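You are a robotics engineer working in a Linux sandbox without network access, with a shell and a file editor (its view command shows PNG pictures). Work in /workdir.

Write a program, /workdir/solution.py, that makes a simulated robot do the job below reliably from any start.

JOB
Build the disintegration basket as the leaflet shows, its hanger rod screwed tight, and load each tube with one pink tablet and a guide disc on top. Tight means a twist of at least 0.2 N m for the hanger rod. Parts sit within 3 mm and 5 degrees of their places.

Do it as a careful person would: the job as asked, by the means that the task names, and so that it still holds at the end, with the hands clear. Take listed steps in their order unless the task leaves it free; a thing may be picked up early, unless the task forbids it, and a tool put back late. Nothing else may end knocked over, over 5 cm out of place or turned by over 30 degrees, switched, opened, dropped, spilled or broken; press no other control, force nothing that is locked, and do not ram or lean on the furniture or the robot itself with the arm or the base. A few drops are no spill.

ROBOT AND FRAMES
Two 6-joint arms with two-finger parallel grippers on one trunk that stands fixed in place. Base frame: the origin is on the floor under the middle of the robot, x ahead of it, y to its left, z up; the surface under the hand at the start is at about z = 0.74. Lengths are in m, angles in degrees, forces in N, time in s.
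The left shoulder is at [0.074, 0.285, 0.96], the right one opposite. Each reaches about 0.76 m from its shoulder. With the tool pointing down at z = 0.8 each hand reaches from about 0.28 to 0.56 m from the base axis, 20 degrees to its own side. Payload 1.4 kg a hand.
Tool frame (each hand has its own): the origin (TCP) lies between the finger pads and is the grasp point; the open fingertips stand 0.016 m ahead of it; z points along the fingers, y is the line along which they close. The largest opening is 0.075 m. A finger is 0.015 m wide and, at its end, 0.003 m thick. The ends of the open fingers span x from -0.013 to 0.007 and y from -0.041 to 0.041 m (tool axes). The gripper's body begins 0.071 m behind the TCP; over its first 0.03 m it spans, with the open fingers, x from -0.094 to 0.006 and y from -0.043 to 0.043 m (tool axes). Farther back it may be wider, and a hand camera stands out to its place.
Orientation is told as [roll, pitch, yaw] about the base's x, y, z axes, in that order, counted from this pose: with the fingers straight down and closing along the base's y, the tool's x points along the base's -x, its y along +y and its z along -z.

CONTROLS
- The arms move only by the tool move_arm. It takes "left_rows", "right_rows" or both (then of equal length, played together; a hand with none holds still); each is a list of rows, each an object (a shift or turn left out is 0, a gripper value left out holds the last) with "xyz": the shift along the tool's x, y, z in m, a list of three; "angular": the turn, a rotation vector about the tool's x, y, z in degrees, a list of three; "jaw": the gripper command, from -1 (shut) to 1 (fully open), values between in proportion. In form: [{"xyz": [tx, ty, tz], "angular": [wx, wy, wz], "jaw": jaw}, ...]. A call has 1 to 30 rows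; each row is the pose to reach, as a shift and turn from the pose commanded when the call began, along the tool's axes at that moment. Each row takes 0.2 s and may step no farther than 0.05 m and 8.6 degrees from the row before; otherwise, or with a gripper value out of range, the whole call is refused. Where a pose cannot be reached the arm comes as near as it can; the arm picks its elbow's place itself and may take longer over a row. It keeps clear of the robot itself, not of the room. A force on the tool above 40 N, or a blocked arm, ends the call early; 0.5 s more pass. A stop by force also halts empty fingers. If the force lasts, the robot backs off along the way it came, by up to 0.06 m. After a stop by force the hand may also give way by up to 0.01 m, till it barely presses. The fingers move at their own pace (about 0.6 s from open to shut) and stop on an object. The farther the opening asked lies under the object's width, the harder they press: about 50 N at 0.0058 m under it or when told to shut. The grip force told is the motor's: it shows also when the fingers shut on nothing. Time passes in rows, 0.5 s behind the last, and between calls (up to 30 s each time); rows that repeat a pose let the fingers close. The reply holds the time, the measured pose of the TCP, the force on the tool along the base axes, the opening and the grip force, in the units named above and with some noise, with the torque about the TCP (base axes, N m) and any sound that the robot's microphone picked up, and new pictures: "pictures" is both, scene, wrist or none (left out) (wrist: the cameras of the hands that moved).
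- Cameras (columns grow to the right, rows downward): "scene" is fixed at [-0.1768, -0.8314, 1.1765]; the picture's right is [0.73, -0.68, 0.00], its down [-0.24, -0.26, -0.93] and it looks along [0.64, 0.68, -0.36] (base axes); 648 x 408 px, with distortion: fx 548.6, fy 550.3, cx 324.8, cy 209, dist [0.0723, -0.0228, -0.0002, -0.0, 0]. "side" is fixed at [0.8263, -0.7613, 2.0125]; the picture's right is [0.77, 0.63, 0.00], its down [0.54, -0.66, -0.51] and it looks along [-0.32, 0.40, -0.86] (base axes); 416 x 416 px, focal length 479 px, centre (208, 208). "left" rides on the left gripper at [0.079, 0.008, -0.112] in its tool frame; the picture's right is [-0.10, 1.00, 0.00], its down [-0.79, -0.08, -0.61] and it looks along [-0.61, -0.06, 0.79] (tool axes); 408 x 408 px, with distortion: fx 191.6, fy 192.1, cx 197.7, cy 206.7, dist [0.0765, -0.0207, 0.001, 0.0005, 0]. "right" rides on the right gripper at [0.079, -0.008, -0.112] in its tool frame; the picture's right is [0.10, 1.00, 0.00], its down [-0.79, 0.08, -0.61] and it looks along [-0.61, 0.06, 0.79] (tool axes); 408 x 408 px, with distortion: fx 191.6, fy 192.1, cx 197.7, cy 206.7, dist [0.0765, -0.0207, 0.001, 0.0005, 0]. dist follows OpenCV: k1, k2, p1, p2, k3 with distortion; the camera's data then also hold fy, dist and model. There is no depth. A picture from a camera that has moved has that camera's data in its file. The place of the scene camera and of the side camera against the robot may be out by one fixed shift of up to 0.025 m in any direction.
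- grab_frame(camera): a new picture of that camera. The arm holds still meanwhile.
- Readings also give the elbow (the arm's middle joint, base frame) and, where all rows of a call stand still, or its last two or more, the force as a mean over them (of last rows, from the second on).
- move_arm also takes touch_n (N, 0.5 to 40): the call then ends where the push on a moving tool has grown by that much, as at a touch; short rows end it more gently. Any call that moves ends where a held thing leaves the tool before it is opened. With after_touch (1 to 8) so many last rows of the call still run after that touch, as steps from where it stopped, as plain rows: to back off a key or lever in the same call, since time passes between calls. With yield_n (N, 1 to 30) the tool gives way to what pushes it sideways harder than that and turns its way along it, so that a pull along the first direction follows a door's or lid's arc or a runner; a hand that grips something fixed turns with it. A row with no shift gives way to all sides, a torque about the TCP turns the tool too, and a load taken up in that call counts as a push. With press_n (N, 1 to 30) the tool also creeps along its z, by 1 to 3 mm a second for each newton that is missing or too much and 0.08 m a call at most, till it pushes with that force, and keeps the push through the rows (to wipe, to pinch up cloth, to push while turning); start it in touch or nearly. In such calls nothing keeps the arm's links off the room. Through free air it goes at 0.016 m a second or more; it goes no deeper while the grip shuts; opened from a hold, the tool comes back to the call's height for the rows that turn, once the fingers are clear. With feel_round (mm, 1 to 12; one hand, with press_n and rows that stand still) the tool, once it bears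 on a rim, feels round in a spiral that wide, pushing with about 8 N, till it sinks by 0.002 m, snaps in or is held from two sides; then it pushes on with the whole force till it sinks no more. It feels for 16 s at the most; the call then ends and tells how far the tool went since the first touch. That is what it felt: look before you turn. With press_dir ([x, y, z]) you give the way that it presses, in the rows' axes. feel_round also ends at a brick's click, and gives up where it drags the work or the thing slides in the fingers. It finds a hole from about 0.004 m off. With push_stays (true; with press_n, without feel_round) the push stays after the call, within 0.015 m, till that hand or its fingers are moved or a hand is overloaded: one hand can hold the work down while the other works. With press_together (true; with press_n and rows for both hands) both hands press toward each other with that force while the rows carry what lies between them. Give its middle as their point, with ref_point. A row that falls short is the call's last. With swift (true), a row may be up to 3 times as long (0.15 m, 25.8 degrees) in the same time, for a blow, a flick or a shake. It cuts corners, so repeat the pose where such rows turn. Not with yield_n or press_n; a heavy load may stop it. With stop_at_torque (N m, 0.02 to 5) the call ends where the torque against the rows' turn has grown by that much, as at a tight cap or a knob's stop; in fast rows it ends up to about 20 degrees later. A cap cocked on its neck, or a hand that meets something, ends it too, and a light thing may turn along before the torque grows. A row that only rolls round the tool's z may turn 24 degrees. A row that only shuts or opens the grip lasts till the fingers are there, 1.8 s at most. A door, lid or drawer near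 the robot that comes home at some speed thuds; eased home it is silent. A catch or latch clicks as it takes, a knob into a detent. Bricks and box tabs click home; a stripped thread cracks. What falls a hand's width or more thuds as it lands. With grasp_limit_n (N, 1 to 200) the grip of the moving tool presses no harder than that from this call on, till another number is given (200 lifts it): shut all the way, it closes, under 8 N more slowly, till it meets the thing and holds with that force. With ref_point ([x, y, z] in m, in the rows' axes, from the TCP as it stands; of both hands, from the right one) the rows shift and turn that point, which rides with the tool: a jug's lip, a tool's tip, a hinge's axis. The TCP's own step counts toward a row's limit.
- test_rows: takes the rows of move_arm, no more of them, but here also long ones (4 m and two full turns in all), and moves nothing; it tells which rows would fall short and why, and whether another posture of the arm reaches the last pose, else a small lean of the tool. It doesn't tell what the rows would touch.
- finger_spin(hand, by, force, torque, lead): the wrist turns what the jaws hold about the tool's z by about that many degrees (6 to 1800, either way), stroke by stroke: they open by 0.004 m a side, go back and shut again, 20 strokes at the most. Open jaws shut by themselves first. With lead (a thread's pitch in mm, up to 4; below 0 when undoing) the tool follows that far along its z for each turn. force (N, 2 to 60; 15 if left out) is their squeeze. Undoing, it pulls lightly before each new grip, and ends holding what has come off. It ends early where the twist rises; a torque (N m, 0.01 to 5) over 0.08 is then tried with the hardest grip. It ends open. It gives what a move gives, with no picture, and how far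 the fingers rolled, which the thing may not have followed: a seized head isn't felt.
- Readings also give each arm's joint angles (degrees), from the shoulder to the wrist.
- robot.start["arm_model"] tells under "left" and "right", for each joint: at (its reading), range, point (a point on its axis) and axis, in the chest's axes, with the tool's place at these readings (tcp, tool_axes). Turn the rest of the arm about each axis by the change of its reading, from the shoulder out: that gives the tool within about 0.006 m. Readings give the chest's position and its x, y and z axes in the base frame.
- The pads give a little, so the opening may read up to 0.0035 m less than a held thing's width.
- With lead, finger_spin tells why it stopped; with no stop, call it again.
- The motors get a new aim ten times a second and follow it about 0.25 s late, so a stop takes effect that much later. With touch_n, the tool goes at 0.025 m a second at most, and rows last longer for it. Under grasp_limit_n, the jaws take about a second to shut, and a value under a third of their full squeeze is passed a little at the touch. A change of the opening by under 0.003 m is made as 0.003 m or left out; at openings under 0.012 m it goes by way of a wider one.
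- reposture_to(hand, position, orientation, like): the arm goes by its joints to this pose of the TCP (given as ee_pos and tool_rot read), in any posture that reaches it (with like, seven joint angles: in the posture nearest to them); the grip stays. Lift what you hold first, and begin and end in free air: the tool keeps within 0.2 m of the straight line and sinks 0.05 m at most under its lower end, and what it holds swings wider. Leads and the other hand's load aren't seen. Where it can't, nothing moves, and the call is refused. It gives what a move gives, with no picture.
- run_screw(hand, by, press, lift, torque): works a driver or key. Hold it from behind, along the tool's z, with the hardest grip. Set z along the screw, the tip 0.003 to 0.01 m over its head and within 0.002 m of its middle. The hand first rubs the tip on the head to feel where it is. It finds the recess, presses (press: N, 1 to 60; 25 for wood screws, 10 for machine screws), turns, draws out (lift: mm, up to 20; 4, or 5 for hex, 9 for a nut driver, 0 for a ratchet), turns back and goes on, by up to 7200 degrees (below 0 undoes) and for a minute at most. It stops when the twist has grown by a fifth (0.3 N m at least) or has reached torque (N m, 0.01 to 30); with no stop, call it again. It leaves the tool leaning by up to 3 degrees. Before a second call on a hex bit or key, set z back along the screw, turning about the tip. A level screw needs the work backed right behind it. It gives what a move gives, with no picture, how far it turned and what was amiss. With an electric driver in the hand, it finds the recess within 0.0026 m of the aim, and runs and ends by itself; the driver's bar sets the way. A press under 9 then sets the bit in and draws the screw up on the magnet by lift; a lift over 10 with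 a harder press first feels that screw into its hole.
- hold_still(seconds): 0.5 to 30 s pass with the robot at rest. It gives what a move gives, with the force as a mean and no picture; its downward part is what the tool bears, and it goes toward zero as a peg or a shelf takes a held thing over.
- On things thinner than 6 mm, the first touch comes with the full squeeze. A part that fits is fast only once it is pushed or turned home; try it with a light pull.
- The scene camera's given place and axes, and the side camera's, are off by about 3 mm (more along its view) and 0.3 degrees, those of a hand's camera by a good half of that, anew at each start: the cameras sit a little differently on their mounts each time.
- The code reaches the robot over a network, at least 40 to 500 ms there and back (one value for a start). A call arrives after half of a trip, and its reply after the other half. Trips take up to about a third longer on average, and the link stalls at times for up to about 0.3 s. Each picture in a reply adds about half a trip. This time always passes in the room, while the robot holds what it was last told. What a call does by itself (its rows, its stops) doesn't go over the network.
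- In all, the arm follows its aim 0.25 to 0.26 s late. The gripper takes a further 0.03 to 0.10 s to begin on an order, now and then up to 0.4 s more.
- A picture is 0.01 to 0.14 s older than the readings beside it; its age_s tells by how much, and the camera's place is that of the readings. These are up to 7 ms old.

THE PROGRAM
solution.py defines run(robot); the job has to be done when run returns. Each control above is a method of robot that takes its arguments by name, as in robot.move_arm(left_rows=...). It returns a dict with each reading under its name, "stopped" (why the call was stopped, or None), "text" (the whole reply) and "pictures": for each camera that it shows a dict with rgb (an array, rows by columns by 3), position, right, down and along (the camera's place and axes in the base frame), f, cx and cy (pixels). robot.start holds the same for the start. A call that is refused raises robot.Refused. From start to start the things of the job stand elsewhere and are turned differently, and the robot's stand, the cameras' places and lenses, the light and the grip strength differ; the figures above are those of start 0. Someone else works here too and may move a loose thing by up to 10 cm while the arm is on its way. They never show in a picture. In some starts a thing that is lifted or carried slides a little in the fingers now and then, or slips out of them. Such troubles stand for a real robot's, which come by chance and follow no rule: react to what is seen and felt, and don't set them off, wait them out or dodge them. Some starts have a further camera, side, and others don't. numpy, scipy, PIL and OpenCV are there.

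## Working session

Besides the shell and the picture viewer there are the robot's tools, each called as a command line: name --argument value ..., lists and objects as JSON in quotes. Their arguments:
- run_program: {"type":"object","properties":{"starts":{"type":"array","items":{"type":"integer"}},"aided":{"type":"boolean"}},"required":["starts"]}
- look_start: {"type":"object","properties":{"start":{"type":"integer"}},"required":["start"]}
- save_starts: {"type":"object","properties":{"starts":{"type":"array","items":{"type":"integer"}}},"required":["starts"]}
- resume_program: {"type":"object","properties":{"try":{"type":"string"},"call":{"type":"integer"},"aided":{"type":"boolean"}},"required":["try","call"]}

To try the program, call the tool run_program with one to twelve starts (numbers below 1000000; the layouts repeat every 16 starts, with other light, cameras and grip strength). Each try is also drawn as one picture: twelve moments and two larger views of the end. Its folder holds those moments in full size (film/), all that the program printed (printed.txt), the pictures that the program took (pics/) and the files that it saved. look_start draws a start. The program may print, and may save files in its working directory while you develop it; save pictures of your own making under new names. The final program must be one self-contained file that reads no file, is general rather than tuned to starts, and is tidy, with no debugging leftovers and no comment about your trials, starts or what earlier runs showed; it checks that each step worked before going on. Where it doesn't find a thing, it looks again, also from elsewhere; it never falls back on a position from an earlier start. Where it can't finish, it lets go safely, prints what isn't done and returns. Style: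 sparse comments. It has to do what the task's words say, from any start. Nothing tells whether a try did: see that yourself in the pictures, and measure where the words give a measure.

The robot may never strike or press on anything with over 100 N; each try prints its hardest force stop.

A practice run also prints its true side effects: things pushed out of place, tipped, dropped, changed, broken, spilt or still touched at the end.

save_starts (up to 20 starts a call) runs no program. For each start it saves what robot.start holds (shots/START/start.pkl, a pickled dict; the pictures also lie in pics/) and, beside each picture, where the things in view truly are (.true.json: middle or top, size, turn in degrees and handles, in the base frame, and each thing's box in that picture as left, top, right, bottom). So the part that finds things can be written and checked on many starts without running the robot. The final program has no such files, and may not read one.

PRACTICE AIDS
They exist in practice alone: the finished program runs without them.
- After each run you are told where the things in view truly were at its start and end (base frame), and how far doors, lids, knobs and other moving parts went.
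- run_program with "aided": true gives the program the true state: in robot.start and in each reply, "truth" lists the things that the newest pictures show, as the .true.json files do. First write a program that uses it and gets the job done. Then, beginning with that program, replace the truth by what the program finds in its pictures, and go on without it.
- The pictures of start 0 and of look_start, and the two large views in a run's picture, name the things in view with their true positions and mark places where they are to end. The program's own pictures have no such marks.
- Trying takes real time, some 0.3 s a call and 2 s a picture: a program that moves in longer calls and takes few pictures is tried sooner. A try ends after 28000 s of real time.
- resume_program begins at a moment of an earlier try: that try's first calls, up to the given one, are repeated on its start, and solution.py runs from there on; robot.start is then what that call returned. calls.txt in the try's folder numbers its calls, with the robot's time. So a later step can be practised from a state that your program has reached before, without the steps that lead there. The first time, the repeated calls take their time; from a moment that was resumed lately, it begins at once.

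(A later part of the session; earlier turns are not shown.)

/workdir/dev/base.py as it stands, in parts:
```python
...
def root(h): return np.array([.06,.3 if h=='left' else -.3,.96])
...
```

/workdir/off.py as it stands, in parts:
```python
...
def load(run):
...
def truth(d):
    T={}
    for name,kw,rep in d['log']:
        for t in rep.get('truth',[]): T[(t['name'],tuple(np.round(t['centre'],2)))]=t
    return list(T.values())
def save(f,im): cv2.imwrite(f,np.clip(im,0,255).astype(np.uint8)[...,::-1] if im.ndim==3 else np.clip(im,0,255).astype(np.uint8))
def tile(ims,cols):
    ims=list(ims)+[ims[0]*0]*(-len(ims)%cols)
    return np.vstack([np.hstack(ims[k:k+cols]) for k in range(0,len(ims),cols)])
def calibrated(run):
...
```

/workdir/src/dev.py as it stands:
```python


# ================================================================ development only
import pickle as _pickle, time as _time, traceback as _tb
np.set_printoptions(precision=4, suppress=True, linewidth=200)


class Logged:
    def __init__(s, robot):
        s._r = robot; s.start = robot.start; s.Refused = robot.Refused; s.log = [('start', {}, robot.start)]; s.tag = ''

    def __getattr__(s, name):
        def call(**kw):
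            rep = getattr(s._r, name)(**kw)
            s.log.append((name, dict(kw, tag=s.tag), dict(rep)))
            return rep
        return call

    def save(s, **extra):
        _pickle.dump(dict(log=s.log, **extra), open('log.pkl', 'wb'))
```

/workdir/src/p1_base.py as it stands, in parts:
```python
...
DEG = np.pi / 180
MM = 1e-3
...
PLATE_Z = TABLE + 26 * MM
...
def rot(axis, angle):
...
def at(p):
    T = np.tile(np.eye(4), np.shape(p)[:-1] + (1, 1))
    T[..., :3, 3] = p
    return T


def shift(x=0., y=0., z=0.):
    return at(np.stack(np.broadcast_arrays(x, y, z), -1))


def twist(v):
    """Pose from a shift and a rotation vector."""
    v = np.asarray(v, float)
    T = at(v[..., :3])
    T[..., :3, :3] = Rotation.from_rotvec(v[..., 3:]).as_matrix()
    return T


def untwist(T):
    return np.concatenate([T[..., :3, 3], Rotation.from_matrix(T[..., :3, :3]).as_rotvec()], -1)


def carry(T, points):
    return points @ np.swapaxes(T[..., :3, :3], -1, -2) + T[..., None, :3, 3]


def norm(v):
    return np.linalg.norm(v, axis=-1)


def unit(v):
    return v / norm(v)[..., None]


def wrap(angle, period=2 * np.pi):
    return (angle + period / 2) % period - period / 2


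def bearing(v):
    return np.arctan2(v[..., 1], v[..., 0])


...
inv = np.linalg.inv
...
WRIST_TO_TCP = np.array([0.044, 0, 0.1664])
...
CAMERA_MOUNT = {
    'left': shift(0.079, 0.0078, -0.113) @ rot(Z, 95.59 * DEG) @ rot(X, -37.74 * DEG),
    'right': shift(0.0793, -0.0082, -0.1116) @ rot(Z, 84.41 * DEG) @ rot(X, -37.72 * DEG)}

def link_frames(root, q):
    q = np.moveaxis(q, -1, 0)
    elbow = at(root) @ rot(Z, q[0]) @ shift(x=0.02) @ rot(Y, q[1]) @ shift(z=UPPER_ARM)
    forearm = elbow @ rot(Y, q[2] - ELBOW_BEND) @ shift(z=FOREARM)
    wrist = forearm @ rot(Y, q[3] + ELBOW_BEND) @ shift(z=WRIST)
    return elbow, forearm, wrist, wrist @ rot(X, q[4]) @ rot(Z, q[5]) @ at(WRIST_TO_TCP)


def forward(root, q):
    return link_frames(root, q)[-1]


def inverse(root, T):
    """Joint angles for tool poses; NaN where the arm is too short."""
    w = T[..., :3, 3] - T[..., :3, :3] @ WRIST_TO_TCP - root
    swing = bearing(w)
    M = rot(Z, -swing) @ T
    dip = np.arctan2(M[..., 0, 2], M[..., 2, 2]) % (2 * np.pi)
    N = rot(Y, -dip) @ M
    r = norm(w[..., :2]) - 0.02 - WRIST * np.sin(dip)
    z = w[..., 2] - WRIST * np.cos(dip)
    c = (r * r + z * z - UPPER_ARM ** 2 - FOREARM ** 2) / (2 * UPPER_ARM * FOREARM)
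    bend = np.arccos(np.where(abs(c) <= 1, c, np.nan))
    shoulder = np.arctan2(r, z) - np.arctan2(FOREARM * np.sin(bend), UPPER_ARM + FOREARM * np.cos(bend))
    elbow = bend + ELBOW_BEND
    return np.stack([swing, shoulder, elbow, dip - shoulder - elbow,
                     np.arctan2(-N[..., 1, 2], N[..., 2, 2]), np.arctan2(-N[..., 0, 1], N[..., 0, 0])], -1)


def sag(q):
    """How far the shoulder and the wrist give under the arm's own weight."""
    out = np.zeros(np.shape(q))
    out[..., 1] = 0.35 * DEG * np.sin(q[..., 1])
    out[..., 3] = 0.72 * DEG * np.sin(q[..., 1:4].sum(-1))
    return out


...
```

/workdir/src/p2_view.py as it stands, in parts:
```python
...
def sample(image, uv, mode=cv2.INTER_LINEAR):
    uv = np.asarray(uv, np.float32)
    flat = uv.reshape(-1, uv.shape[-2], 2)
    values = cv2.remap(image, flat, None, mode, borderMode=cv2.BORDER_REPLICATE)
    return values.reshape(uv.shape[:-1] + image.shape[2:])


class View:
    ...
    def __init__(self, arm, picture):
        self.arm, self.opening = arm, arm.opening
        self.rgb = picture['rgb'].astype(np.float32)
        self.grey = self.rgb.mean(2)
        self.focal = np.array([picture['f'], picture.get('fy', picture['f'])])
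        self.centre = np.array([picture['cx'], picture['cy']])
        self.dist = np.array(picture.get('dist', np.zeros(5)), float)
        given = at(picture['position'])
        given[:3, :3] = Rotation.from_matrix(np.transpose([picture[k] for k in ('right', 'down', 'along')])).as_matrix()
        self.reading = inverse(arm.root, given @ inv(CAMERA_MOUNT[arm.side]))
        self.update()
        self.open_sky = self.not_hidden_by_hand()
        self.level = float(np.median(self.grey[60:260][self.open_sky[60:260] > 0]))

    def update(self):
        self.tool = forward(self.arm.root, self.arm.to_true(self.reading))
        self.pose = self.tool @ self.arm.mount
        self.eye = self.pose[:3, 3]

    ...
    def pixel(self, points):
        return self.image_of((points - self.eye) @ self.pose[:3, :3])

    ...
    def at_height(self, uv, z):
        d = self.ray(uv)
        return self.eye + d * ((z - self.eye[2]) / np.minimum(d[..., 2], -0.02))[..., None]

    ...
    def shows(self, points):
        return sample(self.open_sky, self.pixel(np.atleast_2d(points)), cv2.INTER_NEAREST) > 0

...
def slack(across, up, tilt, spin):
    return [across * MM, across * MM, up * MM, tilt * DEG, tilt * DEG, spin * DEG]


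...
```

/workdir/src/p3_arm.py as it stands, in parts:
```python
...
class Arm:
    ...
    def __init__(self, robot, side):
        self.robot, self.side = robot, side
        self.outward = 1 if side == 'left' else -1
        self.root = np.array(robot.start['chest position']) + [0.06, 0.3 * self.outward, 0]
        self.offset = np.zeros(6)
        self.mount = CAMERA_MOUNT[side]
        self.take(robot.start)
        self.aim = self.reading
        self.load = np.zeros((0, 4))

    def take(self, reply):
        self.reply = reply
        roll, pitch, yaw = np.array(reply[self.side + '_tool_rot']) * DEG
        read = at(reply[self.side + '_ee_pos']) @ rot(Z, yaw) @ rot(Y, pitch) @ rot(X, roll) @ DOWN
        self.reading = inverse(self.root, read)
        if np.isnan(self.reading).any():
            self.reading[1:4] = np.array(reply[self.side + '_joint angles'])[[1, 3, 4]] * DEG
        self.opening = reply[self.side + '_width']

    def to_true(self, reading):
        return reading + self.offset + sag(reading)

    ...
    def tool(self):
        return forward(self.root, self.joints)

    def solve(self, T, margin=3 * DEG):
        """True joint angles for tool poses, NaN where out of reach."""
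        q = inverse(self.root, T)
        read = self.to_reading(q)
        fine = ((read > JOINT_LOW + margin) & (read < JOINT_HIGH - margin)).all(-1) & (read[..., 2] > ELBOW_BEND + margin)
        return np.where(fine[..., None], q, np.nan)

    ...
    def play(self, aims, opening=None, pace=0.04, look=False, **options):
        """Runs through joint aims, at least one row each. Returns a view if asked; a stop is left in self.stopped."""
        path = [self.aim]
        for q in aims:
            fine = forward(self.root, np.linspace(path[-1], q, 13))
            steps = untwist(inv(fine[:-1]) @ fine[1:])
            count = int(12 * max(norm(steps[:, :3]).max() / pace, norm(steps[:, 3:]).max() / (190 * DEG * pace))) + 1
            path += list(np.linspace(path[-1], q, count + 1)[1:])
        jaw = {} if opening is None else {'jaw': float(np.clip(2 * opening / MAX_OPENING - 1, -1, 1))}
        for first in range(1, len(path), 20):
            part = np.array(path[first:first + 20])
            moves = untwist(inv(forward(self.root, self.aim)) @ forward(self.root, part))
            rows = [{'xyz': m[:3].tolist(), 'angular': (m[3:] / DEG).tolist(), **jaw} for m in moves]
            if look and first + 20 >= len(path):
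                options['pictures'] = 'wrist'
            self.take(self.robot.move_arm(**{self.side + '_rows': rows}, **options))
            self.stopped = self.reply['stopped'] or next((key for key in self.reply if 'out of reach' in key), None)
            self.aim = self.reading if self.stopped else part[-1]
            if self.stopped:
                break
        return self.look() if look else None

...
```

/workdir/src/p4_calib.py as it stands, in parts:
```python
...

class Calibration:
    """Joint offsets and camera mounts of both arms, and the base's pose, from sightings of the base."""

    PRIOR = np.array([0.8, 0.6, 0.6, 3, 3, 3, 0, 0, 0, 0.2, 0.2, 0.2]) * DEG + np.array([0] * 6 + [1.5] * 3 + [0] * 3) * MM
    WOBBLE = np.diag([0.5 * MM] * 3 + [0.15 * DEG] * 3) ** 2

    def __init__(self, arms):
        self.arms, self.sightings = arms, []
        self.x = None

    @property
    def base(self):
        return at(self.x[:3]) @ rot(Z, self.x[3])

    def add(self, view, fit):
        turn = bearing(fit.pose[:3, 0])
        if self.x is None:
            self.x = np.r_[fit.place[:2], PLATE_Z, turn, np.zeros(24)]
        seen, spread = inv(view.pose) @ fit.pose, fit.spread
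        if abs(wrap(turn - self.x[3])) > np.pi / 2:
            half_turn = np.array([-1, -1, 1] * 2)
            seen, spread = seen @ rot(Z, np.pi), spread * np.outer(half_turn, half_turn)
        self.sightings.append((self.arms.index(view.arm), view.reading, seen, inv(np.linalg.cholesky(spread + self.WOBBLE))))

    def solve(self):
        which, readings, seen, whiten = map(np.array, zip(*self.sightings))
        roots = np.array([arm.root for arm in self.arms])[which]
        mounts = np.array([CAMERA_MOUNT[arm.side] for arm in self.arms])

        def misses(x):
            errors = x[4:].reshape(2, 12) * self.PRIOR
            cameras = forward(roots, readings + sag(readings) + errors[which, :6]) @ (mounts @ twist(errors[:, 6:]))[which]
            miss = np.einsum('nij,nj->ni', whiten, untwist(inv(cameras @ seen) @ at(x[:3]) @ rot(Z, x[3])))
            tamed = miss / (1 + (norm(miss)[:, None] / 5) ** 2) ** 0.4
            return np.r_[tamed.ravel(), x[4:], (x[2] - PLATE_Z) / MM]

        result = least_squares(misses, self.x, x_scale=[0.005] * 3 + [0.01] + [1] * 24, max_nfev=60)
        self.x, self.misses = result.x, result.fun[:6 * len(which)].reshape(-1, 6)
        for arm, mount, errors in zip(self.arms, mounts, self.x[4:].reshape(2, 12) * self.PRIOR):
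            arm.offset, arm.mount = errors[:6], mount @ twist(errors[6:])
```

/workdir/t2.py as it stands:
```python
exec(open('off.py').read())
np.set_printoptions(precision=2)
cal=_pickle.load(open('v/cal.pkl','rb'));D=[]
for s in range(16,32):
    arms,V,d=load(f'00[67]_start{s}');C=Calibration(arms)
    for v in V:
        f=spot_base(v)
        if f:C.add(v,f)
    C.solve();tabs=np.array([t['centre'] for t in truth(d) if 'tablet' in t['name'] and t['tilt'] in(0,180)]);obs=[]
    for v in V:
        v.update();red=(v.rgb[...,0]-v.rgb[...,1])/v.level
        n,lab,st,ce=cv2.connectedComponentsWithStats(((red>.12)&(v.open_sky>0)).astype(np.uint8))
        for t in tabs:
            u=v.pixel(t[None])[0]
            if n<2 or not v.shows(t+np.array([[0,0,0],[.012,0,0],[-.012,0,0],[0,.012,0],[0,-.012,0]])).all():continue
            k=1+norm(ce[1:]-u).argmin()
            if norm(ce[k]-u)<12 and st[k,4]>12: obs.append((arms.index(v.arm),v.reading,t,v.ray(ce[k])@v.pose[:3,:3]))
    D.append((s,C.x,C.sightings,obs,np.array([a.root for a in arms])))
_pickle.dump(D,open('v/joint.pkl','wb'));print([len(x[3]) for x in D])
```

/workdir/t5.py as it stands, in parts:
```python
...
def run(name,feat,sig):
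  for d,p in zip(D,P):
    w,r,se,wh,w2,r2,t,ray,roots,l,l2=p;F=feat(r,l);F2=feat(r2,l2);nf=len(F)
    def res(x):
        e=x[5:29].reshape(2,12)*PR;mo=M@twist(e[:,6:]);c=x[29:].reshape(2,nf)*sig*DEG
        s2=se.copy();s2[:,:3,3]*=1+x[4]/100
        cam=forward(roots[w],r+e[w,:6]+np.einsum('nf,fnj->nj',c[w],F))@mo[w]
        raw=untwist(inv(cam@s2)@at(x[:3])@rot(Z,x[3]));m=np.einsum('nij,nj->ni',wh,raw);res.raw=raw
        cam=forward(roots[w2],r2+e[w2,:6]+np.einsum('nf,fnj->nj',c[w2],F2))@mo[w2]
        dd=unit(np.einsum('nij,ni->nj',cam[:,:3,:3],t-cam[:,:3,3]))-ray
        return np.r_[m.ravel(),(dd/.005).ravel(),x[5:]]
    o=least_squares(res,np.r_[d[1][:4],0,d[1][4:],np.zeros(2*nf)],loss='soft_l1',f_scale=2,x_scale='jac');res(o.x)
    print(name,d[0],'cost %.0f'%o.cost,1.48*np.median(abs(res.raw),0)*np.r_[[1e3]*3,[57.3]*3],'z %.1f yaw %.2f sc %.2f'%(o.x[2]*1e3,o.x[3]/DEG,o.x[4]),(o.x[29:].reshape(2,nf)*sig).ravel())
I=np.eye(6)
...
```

View /workdir/v/a.png

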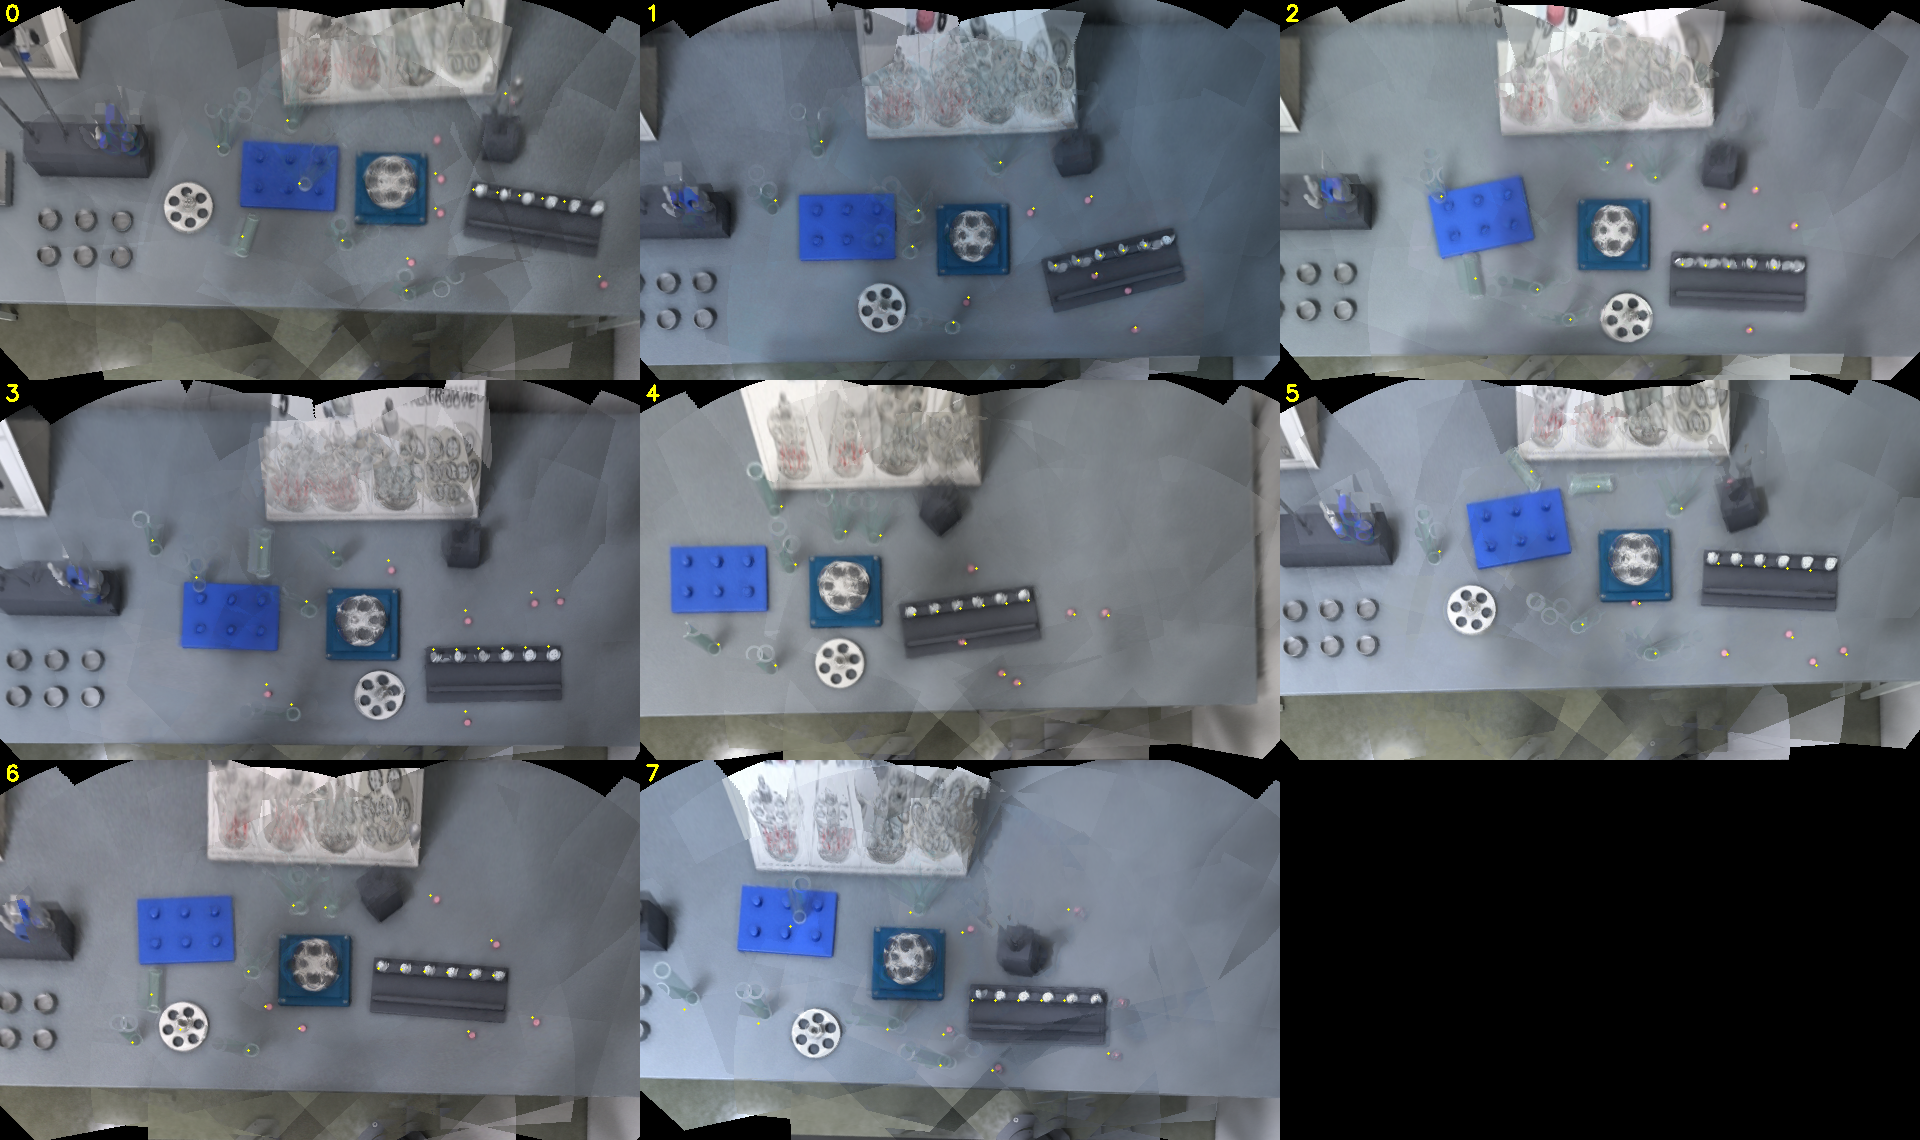

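View /workdir/v/b.png

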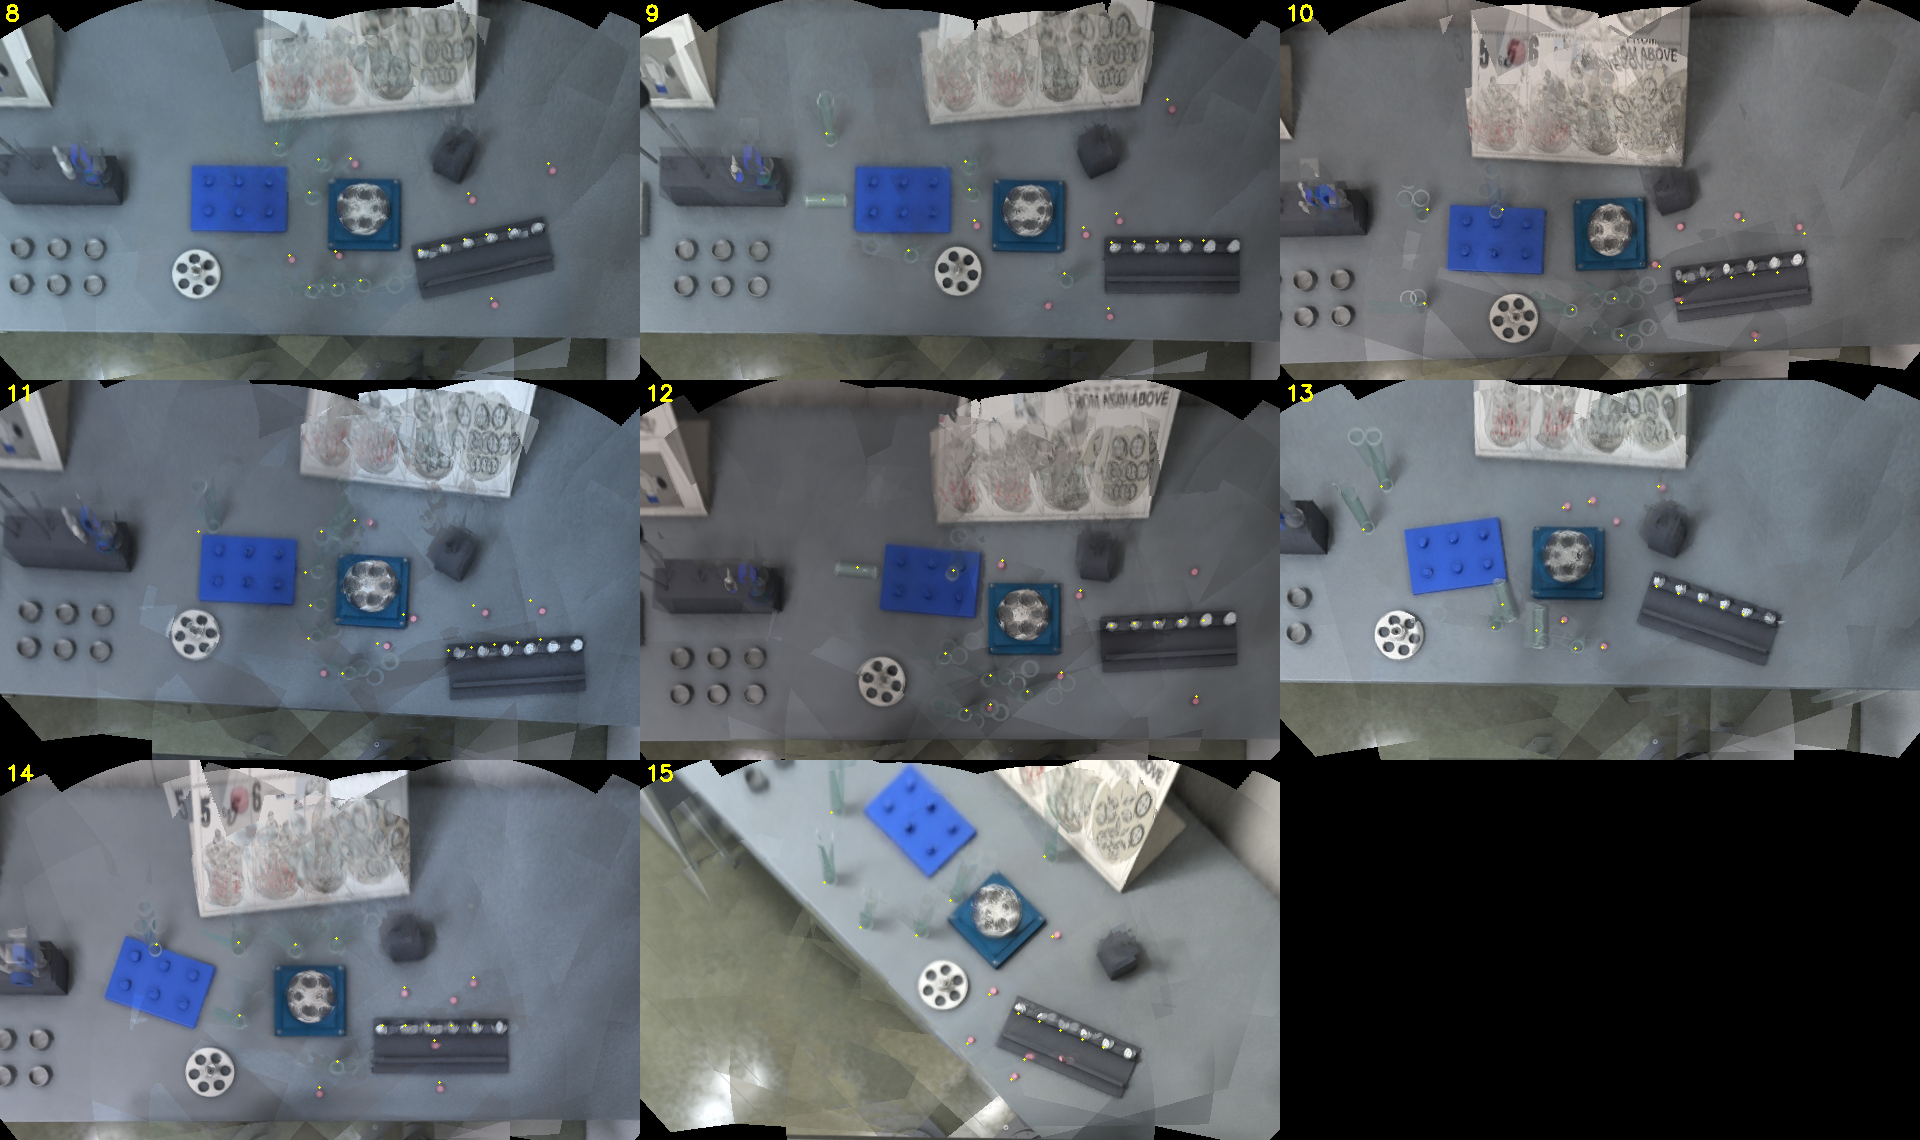

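```bash
cd /workdir; cp v/joint.pkl v/joint3.pkl; python t2.py; cat > t7.py <<'E'
exec(open('off.py').read())
np.set_printoptions(precision=2)
PR=Calibration.PRIOR;M=np.array([CAMERA_MOUNT['left'],CAMERA_MOUNT['right']])
D=_pickle.load(open('v/joint3.pkl','rb'))+_pickle.load(open('v/joint.pkl','rb'))
for s,x0,si,obs,roots in D[:3]+D[3::2]:
    w,r,se,wh=map(np.array,zip(*si));w2,r2,t,ray=map(np.array,zip(*obs))
    for name,sig,tw in(('fixed',1e-3,1),('root',1,1),('notab',1e-3,0))[:3 if len(w)>30 else 2]:
        def res(x):
            e=x[4:28].reshape(2,12)*PR;mo=M@twist(e[:,6:]);B=at(roots)@twist(x[28:].reshape(2,6)*sig*np.array([.01,.01,.005,.01,.01,0]))@at(-roots)
            cam=B[w]@forward(roots[w],r+sag(r)+e[w,:6])@mo[w]
            raw=untwist(inv(cam@se)@at(x[:3])@rot(Z,x[3]));m=np.einsum('nij,nj->ni',wh,raw);res.raw=raw
            cam=B[w2]@forward(roots[w2],r2+sag(r2)+e[w2,:6])@mo[w2]
            dd=unit(np.einsum('nij,ni->nj',cam[:,:3,:3],t-cam[:,:3,3]))-ray
            return np.r_[m.ravel(),tw*(dd/.005).ravel(),x[4:],(x[2]-.766)/.001]
        o=least_squares(res,np.r_[x0,np.zeros(12)],loss='soft_l1',f_scale=2,x_scale='jac');x=o.x
        print(s,name,'cost %.0f'%o.cost,'z %.1f yaw %.2f'%(x[2]*1e3,x[3]/DEG),'J1',x[[4,16]]*.8,(x[28:].reshape(2,6)*sig*[10,10,5,.57,.57,0])[:,:5].ravel())
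E
python t7.py
```

```text
[25, 28, 40, 26, 32, 14, 35, 27, 37, 27, 22, 16, 26, 37, 30, 35]
17 fixed cost 360 z 768.0 yaw 0.62 J1 [1.55 0.38] [ 0. -0.  0.  0. -0.  0. -0. -0. -0. -0.]
17 root cost 94 z 766.1 yaw 0.02 J1 [0.57 0.12] [12.15  0.22 -5.5   0.41 -0.35  2.37 -2.1  -2.34 -0.36 -0.29]
17 notab cost 148 z 769.2 yaw 0.93 J1 [1.71 0.86] [ 0.  0. -0.  0. -0. -0. -0.  0. -0. -0.]
26 fixed cost 419 z 769.4 yaw 1.08 J1 [1.27 2.12] [ 0. -0.  0.  0. -0. -0. -0. -0. -0.  0.]
26 root cost 117 z 766.1 yaw -0.01 J1 [0.2  0.56] [  5.66  -1.17  -3.33   0.39  -0.6  -11.68   0.95  -0.03  -0.33   0.3 ]
26 notab cost 174 z 767.5 yaw 1.71 J1 [1.88 2.35] [ 0. -0. -0.  0. -0. -0.  0. -0. -0.  0.]
22 fixed cost 354 z 765.8 yaw -0.40 J1 [-0.49 -0.1 ] [-0.  0. -0.  0. -0.  0.  0.  0. -0. -0.]
22 root cost 99 z 766.0 yaw 0.01 J1 [0.09 0.52] [-7.38 -1.64 -2.01  0.42 -0.55  4.86 -0.69 -0.71 -0.26 -0.37]
22 notab cost 149 z 766.3 yaw -1.19 J1 [-1.1  -0.66] [-0.  0. -0.  0. -0.  0. -0.  0. -0. -0.]
16 fixed cost 101 z 768.1 yaw -0.15 J1 [-0.55  0.13] [-0.  0. -0.  0. -0.  0.  0.  0. -0. -0.]
16 root cost 20 z 766.1 yaw -0.01 J1 [-0.24  0.32] [-3.26  1.29  0.69  0.15 -0.5   9.14  1.66  0.03 -0.19 -0.4 ]
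18 fixed cost 49 z 766.7 yaw -0.39 J1 [ 0.38 -1.17] [ 0.  0.  0.  0. -0.  0. -0. -0. -0. -0.]
18 root cost 8 z 766.4 yaw -0.17 J1 [ 0.39 -0.81] [-0.37 -0.26  0.64  0.39 -0.52 -0.65 -6.4  -0.43 -0.19 -0.6 ]
20 fixed cost 44 z 764.8 yaw 0.20 J1 [-0.03  1.1 ] [ 0. -0.  0. -0. -0. -0. -0. -0. -0.  0.]
20 root cost 15 z 765.9 yaw -0.06 J1 [-0.2   0.42] [ 2.37 -2.85 -0.06  0.19 -0.67 -8.53 -0.42  0.74 -0.05 -0.57]
22 fixed cost 56 z 766.1 yaw -0.18 J1 [-0.18  0.07] [-0.  0. -0.  0. -0.  0.  0.  0. -0. -0.]
22 root cost 10 z 766.0 yaw -0.06 J1 [0.09 0.48] [-7.12 -0.79  0.59  0.34 -0.75  6.24  0.5  -1.4  -0.   -0.41]
24 fixed cost 121 z 767.6 yaw 0.04 J1 [ 0.16 -0.33] [ 0.  0.  0.  0. -0.  0.  0.  0. -0. -0.]
24 root cost 14 z 766.3 yaw 0.03 J1 [0.23 0.1 ] [ 0.   -0.99 -0.66  0.45 -0.9   9.7   3.37 -3.05 -0.07 -0.61]
26 fixed cost 74 z 764.2 yaw 0.87 J1 [0.94 1.75] [ 0. -0.  0.  0. -0. -0. -0. -0. -0.  0.]
26 root cost 12 z 766.0 yaw 0.02 J1 [0.24 0.55] [  5.53  -1.27  -2.8    0.27  -0.78 -11.98   1.89   0.69  -0.11  -0.06]
28 fixed cost 75 z 767.1 yaw -0.41 J1 [ 0.03 -0.74] [ 0.  0.  0.  0. -0.  0. -0.  0. -0. -0.]
28 root cost 11 z 766.0 yaw -0.00 J1 [-0.27 -0.12] [ 6.76 -1.06  0.39  0.48 -0.71  5.92 -4.19 -1.1   0.04 -0.68]
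30 fixed cost 92 z 767.4 yaw 0.44 J1 [0.45 0.58] [ 0. -0.  0.  0. -0.  0. -0.  0. -0. -0.]
30 root cost 10 z 766.2 yaw -0.11 J1 [-0.27  0.42] [11.18 -0.47 -0.48  0.29 -0.34  9.44  0.66 -2.35 -0.04 -0.4 ]
```

```bash
cd /workdir; cat > t8.py <<'E'
exec(open('t3.py').read().split('def res(')[0].replace('joint.pkl','joint3.pkl'))
def run(name,feat,sig):
  for d,p in zip(D,P):
    w,r,se,wh,w2,r2,t,ray,roots,l,l2=p;F=feat(r,l);F2=feat(r2,l2);nf=len(F)
    def res(x):
        e=x[5:29].reshape(2,12)*PR;mo=M@twist(e[:,6:]);c=x[41:].reshape(2,nf)*sig*DEG;B=at(roots)@twist(x[29:41].reshape(2,6)*np.array([.01,.005,.005,.01,.01,0]))@at(-roots)
        s2=se.copy();s2[:,:3,3]*=1+x[4]/100
        cam=B[w]@forward(roots[w],r+e[w,:6]+np.einsum('nf,fnj->nj',c[w],F))@mo[w]
        raw=untwist(inv(cam@s2)@at(x[:3])@rot(Z,x[3]));m=np.einsum('nij,nj->ni',wh,raw);res.raw=raw
        cam=B[w2]@forward(roots[w2],r2+e[w2,:6]+np.einsum('nf,fnj->nj',c[w2],F2))@mo[w2]
        dd=unit(np.einsum('nij,ni->nj',cam[:,:3,:3],t-cam[:,:3,3]))-ray
        return np.r_[m.ravel(),(dd/.005).ravel(),x[5:]]
    o=least_squares(res,np.r_[d[1][:4],0,d[1][4:],np.zeros(12+2*nf)],loss='soft_l1',f_scale=2,x_scale='jac');res(o.x);x=o.x
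    print(name,d[0],'cost %.0f'%o.cost,1.48*np.median(abs(res.raw),0)*np.r_[[1e3]*3,[57.3]*3],'z %.1f yaw %.2f sc %.2f'%(o.x[2]*1e3,o.x[3]/DEG,o.x[4]),(o.x[41:].reshape(2,nf)*sig).ravel())
    if name=='none':print('   ',(x[29:41].reshape(2,6)*[10,5,5,.57,.57,0])[:,:5].ravel(),(x[5:29].reshape(2,12)*PR/np.r_[[DEG]*6,[MM]*3,[DEG]*3]).ravel())
I=np.eye(6)
run('none',lambda r,l:np.array([l*0]),np.array([1]))
run('flex',lambda r,l:np.array([l*I[j] for j in range(1,6)]),np.array([.1,.1,1,1,1]))
run('play',lambda r,l:np.array([l*I[j] for j in(1,3)]+[np.tanh(l/.03)*I[j] for j in(3,4,5)]),np.array([.1,1,.3,.3,.3]))
E
python t8.py
```

```text
none 17 cost 114 [0.5  0.28 0.3  0.19 0.15 0.06] z 765.7 yaw 0.02 sc 0.45 [0. 0.]
    [12.46  1.36 -4.01  0.4  -0.47  2.28 -2.38 -0.64 -0.34 -0.38] [ 0.5   0.68 -0.21  3.14  1.04  0.2   0.75  0.99 -3.31  0.02  0.05  0.    0.12  0.52 -0.25  0.47 -0.28  1.87 -0.14  1.84  0.75  0.08 -0.03 -0.01]
none 26 cost 111 [0.31 0.32 0.5  0.18 0.15 0.1 ] z 765.7 yaw -0.06 sc 0.51 [0. 0.]
    [  6.07   0.09  -0.84   0.4   -0.67 -11.65   0.85   1.92  -0.3    0.22] [ 0.12  0.68  0.3   0.82 -0.35  0.61  2.16 -0.64 -2.53 -0.06  0.14  0.02  0.54 -0.   -0.3  -2.61  1.52  0.4   2.45  0.94 -3.65 -0.08  0.1  -0.01]
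none 22 cost 104 [0.34 0.35 0.38 0.15 0.14 0.11] z 765.6 yaw 0.01 sc 0.35 [0. 0.]
    [-7.43 -0.94  0.34  0.4  -0.71  4.73 -1.33  1.69 -0.21 -0.53] [ 0.06  0.79  0.15 -2.03 -0.89 -2.83  0.46  0.84 -2.1  -0.16 -0.08 -0.1   0.53  0.54  0.53  0.34  0.87  2.49  0.33  0.78 -0.72  0.11  0.09  0.06]
flex 17 cost 69 [0.34 0.33 0.3  0.13 0.14 0.05] z 766.1 yaw 0.01 sc 0.15 [ 0.04 -0.02  0.64  0.83 -0.03  0.04  0.02  0.36  0.85  0.15]
flex 26 cost 81 [0.4  0.31 0.38 0.1  0.14 0.08] z 766.1 yaw -0.04 sc 0.21 [ 0.04 -0.    0.44  1.22  0.26  0.03  0.    0.39  0.66  0.48]
flex 22 cost 70 [0.34 0.36 0.34 0.1  0.11 0.07] z 766.0 yaw 0.00 sc 0.07 [ 0.04 -0.01  0.39  1.05 -0.06  0.03  0.01  0.4   0.48  0.03]
play 17 cost 57 [0.37 0.23 0.29 0.12 0.12 0.05] z 766.0 yaw 0.01 sc 0.14 [0.03 0.4  0.12 0.14 0.01 0.03 0.24 0.06 0.11 0.  ]
play 26 cost 81 [0.3  0.36 0.41 0.12 0.12 0.07] z 766.1 yaw -0.03 sc 0.21 [0.04 0.39 0.01 0.14 0.01 0.03 0.31 0.02 0.06 0.03]
play 22 cost 64 [0.3  0.36 0.33 0.11 0.1  0.07] z 766.0 yaw -0.00 sc 0.07 [ 0.04  0.36 -0.01  0.14 -0.01  0.03  0.31  0.06  0.1  -0.01]
```

```bash
cd /workdir; cat > sub.py <<'E'
def sub(f,a,b):
    f=f if '/' in f else __import__('glob').glob(f'/workdir/src/{f}*.py')[0]
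    s=open(f).read();assert s.count(a)>=1,(f,a);open(f,'w').write(s.replace(a,b))
def between(f,a,b,new):
    f=f if '/' in f else __import__('glob').glob(f'/workdir/src/{f}*.py')[0]
    s=open(f).read();i=s.index(a);j=s.index(b,i) if b else len(s);open(f,'w').write(s[:i]+new+s[j:])
E
python - <<'E'
from sub import *
sub('p1','def link_frames(root, q):','def link_frames(q):')
sub('p1','elbow = at(root) @ rot(Z, q[0])','elbow = rot(Z, q[0])')
sub('p1','''def forward(root, q):
    return link_frames(root, q)[-1]''','''def forward(q):
    """Tool poses in the frame of the arm's root."""
    return link_frames(q)[-1]''')
sub('p1','def inverse(root, T):','def inverse(T):')
sub('p1','@ WRIST_TO_TCP - root','@ WRIST_TO_TCP')
between('p1','    out = np.zeros(np.shape(q))','    return out','''    dip = q[..., 1:4].sum(-1)
    out = np.zeros(np.shape(q))
    out[..., 1] = (0.2 + 0.35 * np.sin(q[..., 1])) * DEG
    out[..., 3] = 0.55 * np.sin(dip) * DEG
    out[..., 4] = 0.34 * np.cos(dip) * np.sin(q[..., 4]) * DEG
''')
sub('p2','inverse(arm.root, given @ inv(CAMERA_MOUNT[arm.side]))','inverse(at(-arm.told_root) @ given @ inv(CAMERA_MOUNT[arm.side]))')
sub('p2','forward(self.arm.root, self.arm.to_true(self.reading))','self.arm.pose(self.arm.to_true(self.reading))')
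sub('p3',"""        self.root = np.array(robot.start['chest position']) + [0.06, 0.3 * self.outward, 0]
        self.offset = np.zeros(6)
        self.mount = CAMERA_MOUNT[side]
""","""        self.told_root = np.array(robot.start['chest position']) + [0.06, 0.3 * self.outward, 0]
        self.root, self.offset, self.mount = at(self.told_root), np.zeros(6), CAMERA_MOUNT[side]
""")
sub('p3',"""read = at(reply[self.side + '_ee_pos']) @""","""read = at(reply[self.side + '_ee_pos'] - self.told_root) @""")
sub('p3','inverse(self.root, read)','inverse(read)')
sub('p3','''        return forward(self.root, self.joints)
''','''        return self.pose(self.joints)

    def pose(self, q):
        return self.root @ forward(q)
''')
sub('p3','inverse(self.root, T)','inverse(inv(self.root) @ T)')
sub('p3','forward(self.root, np.linspace','forward(np.linspace')
sub('p3','inv(forward(self.root, self.aim)) @ forward(self.root, part)','inv(forward(self.aim)) @ forward(part)')
between('p4','class Calibration:',None,'''class Calibration:
    """The errors of both arms and the pose of the base, from sightings of the base."""

    # per arm: pose of the root, joint offsets, pose of the camera on its mount
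    PRIOR = np.r_[slack(8, 3, 0.5, 0.01), np.array([0.6, 0.5, 0.5, 2.5, 1.5, 3]) * DEG, slack(1.5, 1.5, 0.2, 0.2)]
    WOBBLE = np.diag(slack(0.3, 0.3, 0.08, 0.08)) ** 2

    def __init__(self, arms):
        self.arms, self.sightings = arms, []
        self.x = None

    @staticmethod
    def base_pose(x):
        return shift(x[0], x[1], PLATE_Z) @ rot(Z, x[2])

    @property
    def base(self):
        return self.base_pose(self.x)

    def add(self, view, fit):
        turn = bearing(fit.pose[:3, 0])
        if self.x is None:
            self.x = np.r_[fit.place[:2], turn, np.zeros(36)]
        seen, spread = inv(view.pose) @ fit.pose, fit.spread
        if abs(wrap(turn - self.x[2])) > np.pi / 2:
            half_turn = np.array([-1, -1, 1] * 2)
            seen, spread = seen @ rot(Z, np.pi), spread * np.outer(half_turn, half_turn)
        self.sightings.append((self.arms.index(view.arm), view.reading, seen, inv(np.linalg.cholesky(spread + self.WOBBLE))))

    def errors(self, x):
        e = x[3:].reshape(2, 18) * self.PRIOR
        roots = at([arm.told_root for arm in self.arms]) @ twist(e[:, :6])
        return roots, e[:, 6:12], np.array([CAMERA_MOUNT[arm.side] for arm in self.arms]) @ twist(e[:, 12:])

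    def solve(self):
        which, readings, seen, whiten = map(np.array, zip(*self.sightings))

        def misses(x):
            roots, offsets, mounts = self.errors(x)
            cameras = roots[which] @ forward(readings + sag(readings) + offsets[which]) @ mounts[which]
            miss = np.einsum('nij,nj->ni', whiten, untwist(inv(cameras @ seen) @ self.base_pose(x)))
            return np.r_[(miss / (1 + (norm(miss)[:, None] / 5) ** 2) ** 0.3).ravel(), x[3:]]

        result = least_squares(misses, self.x, x_scale=[0.005, 0.005, 0.01] + [1] * 36, max_nfev=60)
        self.x, self.misses = result.x, result.fun[:6 * len(which)].reshape(-1, 6)
        for arm, *errors in zip(self.arms, *self.errors(self.x)):
            arm.root, arm.offset, arm.mount = errors
''')
E
cat > t9.py <<'E'
exec(open('off.py').read())
np.set_printoptions(precision=2);E=[];keep={}
for run in [f'00[67]_start{s}' for s in range(16,32)]+[f'008_start{s}' for s in(17,26,22)]:
    arms,V,d,C=calibrated(run);e=C.x[3:].reshape(2,18)*C.PRIOR/np.r_[[MM]*3,[DEG]*9,[MM]*3,[DEG]*3];E.append(e)
    tabs=np.array([t['centre'] for t in truth(d) if 'tablet' in t['name'] and t['tilt'] in(0,180)]);A=[];B=[]
    for v in V:
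        red=(v.rgb[...,0]-v.rgb[...,1])/v.level
        n,lab,st,ce=cv2.connectedComponentsWithStats(((red>.12)&(v.open_sky>0)).astype(np.uint8))
        for t in tabs:
            u=v.pixel(t[None])[0]
            if n<2 or not v.shows(t+np.array([[0,0,0],[.012,0,0],[-.012,0,0],[0,.012,0],[0,-.012,0]])).all():continue
            k=1+norm(ce[1:]-u).argmin()
            if norm(ce[k]-u)<12 and st[k,4]>15: A.append(v.at_height(ce[k],t[2]));B.append(t)
    A,B=np.array(A),np.array(B);f=lambda x:(carry(shift(x[0],x[1])@rot(Z,x[2]),A)-B)[:,:2]
    o=least_squares(lambda x:f(x).ravel()*1e3,np.zeros(3),loss='soft_l1');keep[run]=shift(o.x[0],o.x[1])@rot(Z,o.x[2])
    print(run,len(C.sightings),'miss %.1f'%np.median(norm(C.misses)),'yaw %.2f'%(C.x[2]/DEG),'raw %.1f'%np.median(norm(f([0,0,0]))*1e3),'aligned',np.percentile(norm(f(o.x))*1e3,[50,90]))
E=np.array(E);print(E[:16].mean(0));print(E[:16].std((0,1)));print(E[16:].mean(0))
_pickle.dump(keep,open('v/gauge.pkl','wb'))
E
python t9.py
```

```text
00[67]_start16 10 miss 1.6 yaw -0.20 raw 5.0 aligned [0.73 2.88]
00[67]_start17 8 miss 1.0 yaw -0.28 raw 9.3 aligned [0.74 1.51]
00[67]_start18 8 miss 0.8 yaw 0.04 raw 5.1 aligned [0.75 1.8 ]
00[67]_start19 9 miss 1.2 yaw -0.14 raw 19.6 aligned [1.24 2.39]
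00[67]_start20 9 miss 1.4 yaw 0.15 raw 5.9 aligned [1.21 2.53]
00[67]_start21 9 miss 0.9 yaw -0.07 raw 1.5 aligned [0.66 1.02]
00[67]_start22 9 miss 1.1 yaw -0.48 raw 3.7 aligned [0.89 1.75]
00[67]_start23 7 miss 0.7 yaw -0.72 raw 8.7 aligned [2.22 6.76]
00[67]_start24 10 miss 1.2 yaw -0.20 raw 6.7 aligned [0.83 1.72]
00[67]_start25 9 miss 1.2 yaw -0.27 raw 10.7 aligned [0.58 0.98]
00[67]_start26 9 miss 1.4 yaw -0.05 raw 3.1 aligned [0.89 1.8 ]
00[67]_start27 10 miss 1.2 yaw -1.00 raw 7.7 aligned [0.75 1.73]
00[67]_start28 9 miss 1.1 yaw 0.21 raw 7.6 aligned [0.74 1.31]
00[67]_start29 8 miss 0.9 yaw -0.29 raw 5.7 aligned [0.63 1.66]
00[67]_start30 9 miss 1.4 yaw -0.18 raw 10.9 aligned [0.64 1.65]
00[67]_start31 8 miss 1.1 yaw -45.31 raw 8.5 aligned [0.67 1.3 ]
008_start17 58 miss 1.7 yaw -0.15 raw 8.5 aligned [0.7  2.08]
008_start26 59 miss 1.7 yaw -0.12 raw 2.4 aligned [0.82 2.07]
008_start22 59 miss 1.5 yaw -0.40 raw 2.4 aligned [0.99 2.49]
[[-0.85  0.4   0.03  0.3  -0.49 -0.   -0.05  0.13 -0.15 -0.09 -0.14 -0.5   0.44 -0.1  -0.57 -0.03  0.01 -0.02]
 [ 0.86 -0.41 -0.15 -0.19 -0.39  0.    0.    0.1  -0.21  0.87  0.21  0.65  0.44 -0.02 -0.85 -0.04 -0.   -0.02]]
[5.38 1.47 1.28 0.29 0.25 0.   0.29 0.25 0.22 2.34 1.12 2.55 0.59 0.48 0.91 0.05 0.02 0.03]
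[[ 3.7  -0.07 -3.12  0.23 -0.82  0.    0.02  0.2   0.11  0.86 -0.1  -0.66  1.1  -0.48 -0.99 -0.12  0.04 -0.03]
 [-3.68  0.06 -0.47 -0.16 -0.36  0.    0.2  -0.24  0.03 -0.39  0.73  1.61  0.98  0.26  0.44 -0.02  0.03 -0.02]]
```

```bash
cd /workdir
cat > t10.py <<'E'
exec(open('off.py').read())
G=_pickle.load(open('v/gauge.pkl','rb'));rows=[]
def crops(V,P,r,n,maxd=9):
    c=[v for v in V if v.shows(P+np.array([[0,0,0],[r,0,0],[-r,0,0],[0,r,0],[0,-r,0]])*.7).all()]
    c.sort(key=lambda v:norm(v.eye-P));out=[]
    for v in c[:2*n:2]:
        u=v.pixel(P[None])[0];h=r*192/((P-v.eye)@v.pose[:3,2])*1.25;g=np.linspace(-h,h,260)
        out.append(sample(v.rgb,np.stack(np.meshgrid(u[0]+g,u[1]+g),-1),cv2.INTER_CUBIC))
    return out+[np.zeros((260,260,3))]*(n-len(out))
ims=[]
for run in('008_start22','008_start26'):
    arms,V,d,C=calibrated(run);T=truth(d);g=inv(G[run]);P=lambda t:carry(g,np.array([t['centre']]))[0]
    tubes=sorted([t for t in T if 'tube' in t['name']],key=lambda t:norm(P(t)-C.base[:3,3]))
    ims+=crops(V,P(tubes[0]),.04,3)+crops(V,P([t for t in tubes if abs(t['centre'][2]-.779)>.004][0]),.045,4)
    discs=sorted([t for t in T if 'disc' in t['name']],key=lambda t:norm(P(t)-C.base[:3,3]))
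    ims+=crops(V,P(discs[0]),.03,3)+crops(V,np.array([.64,-.10,.81]) if '22' in run else np.array([.54,-.125,.81]),.065,4)
save('v/a.png',tile(ims,7))
E
python t10.py
```

```text
(no output)
```

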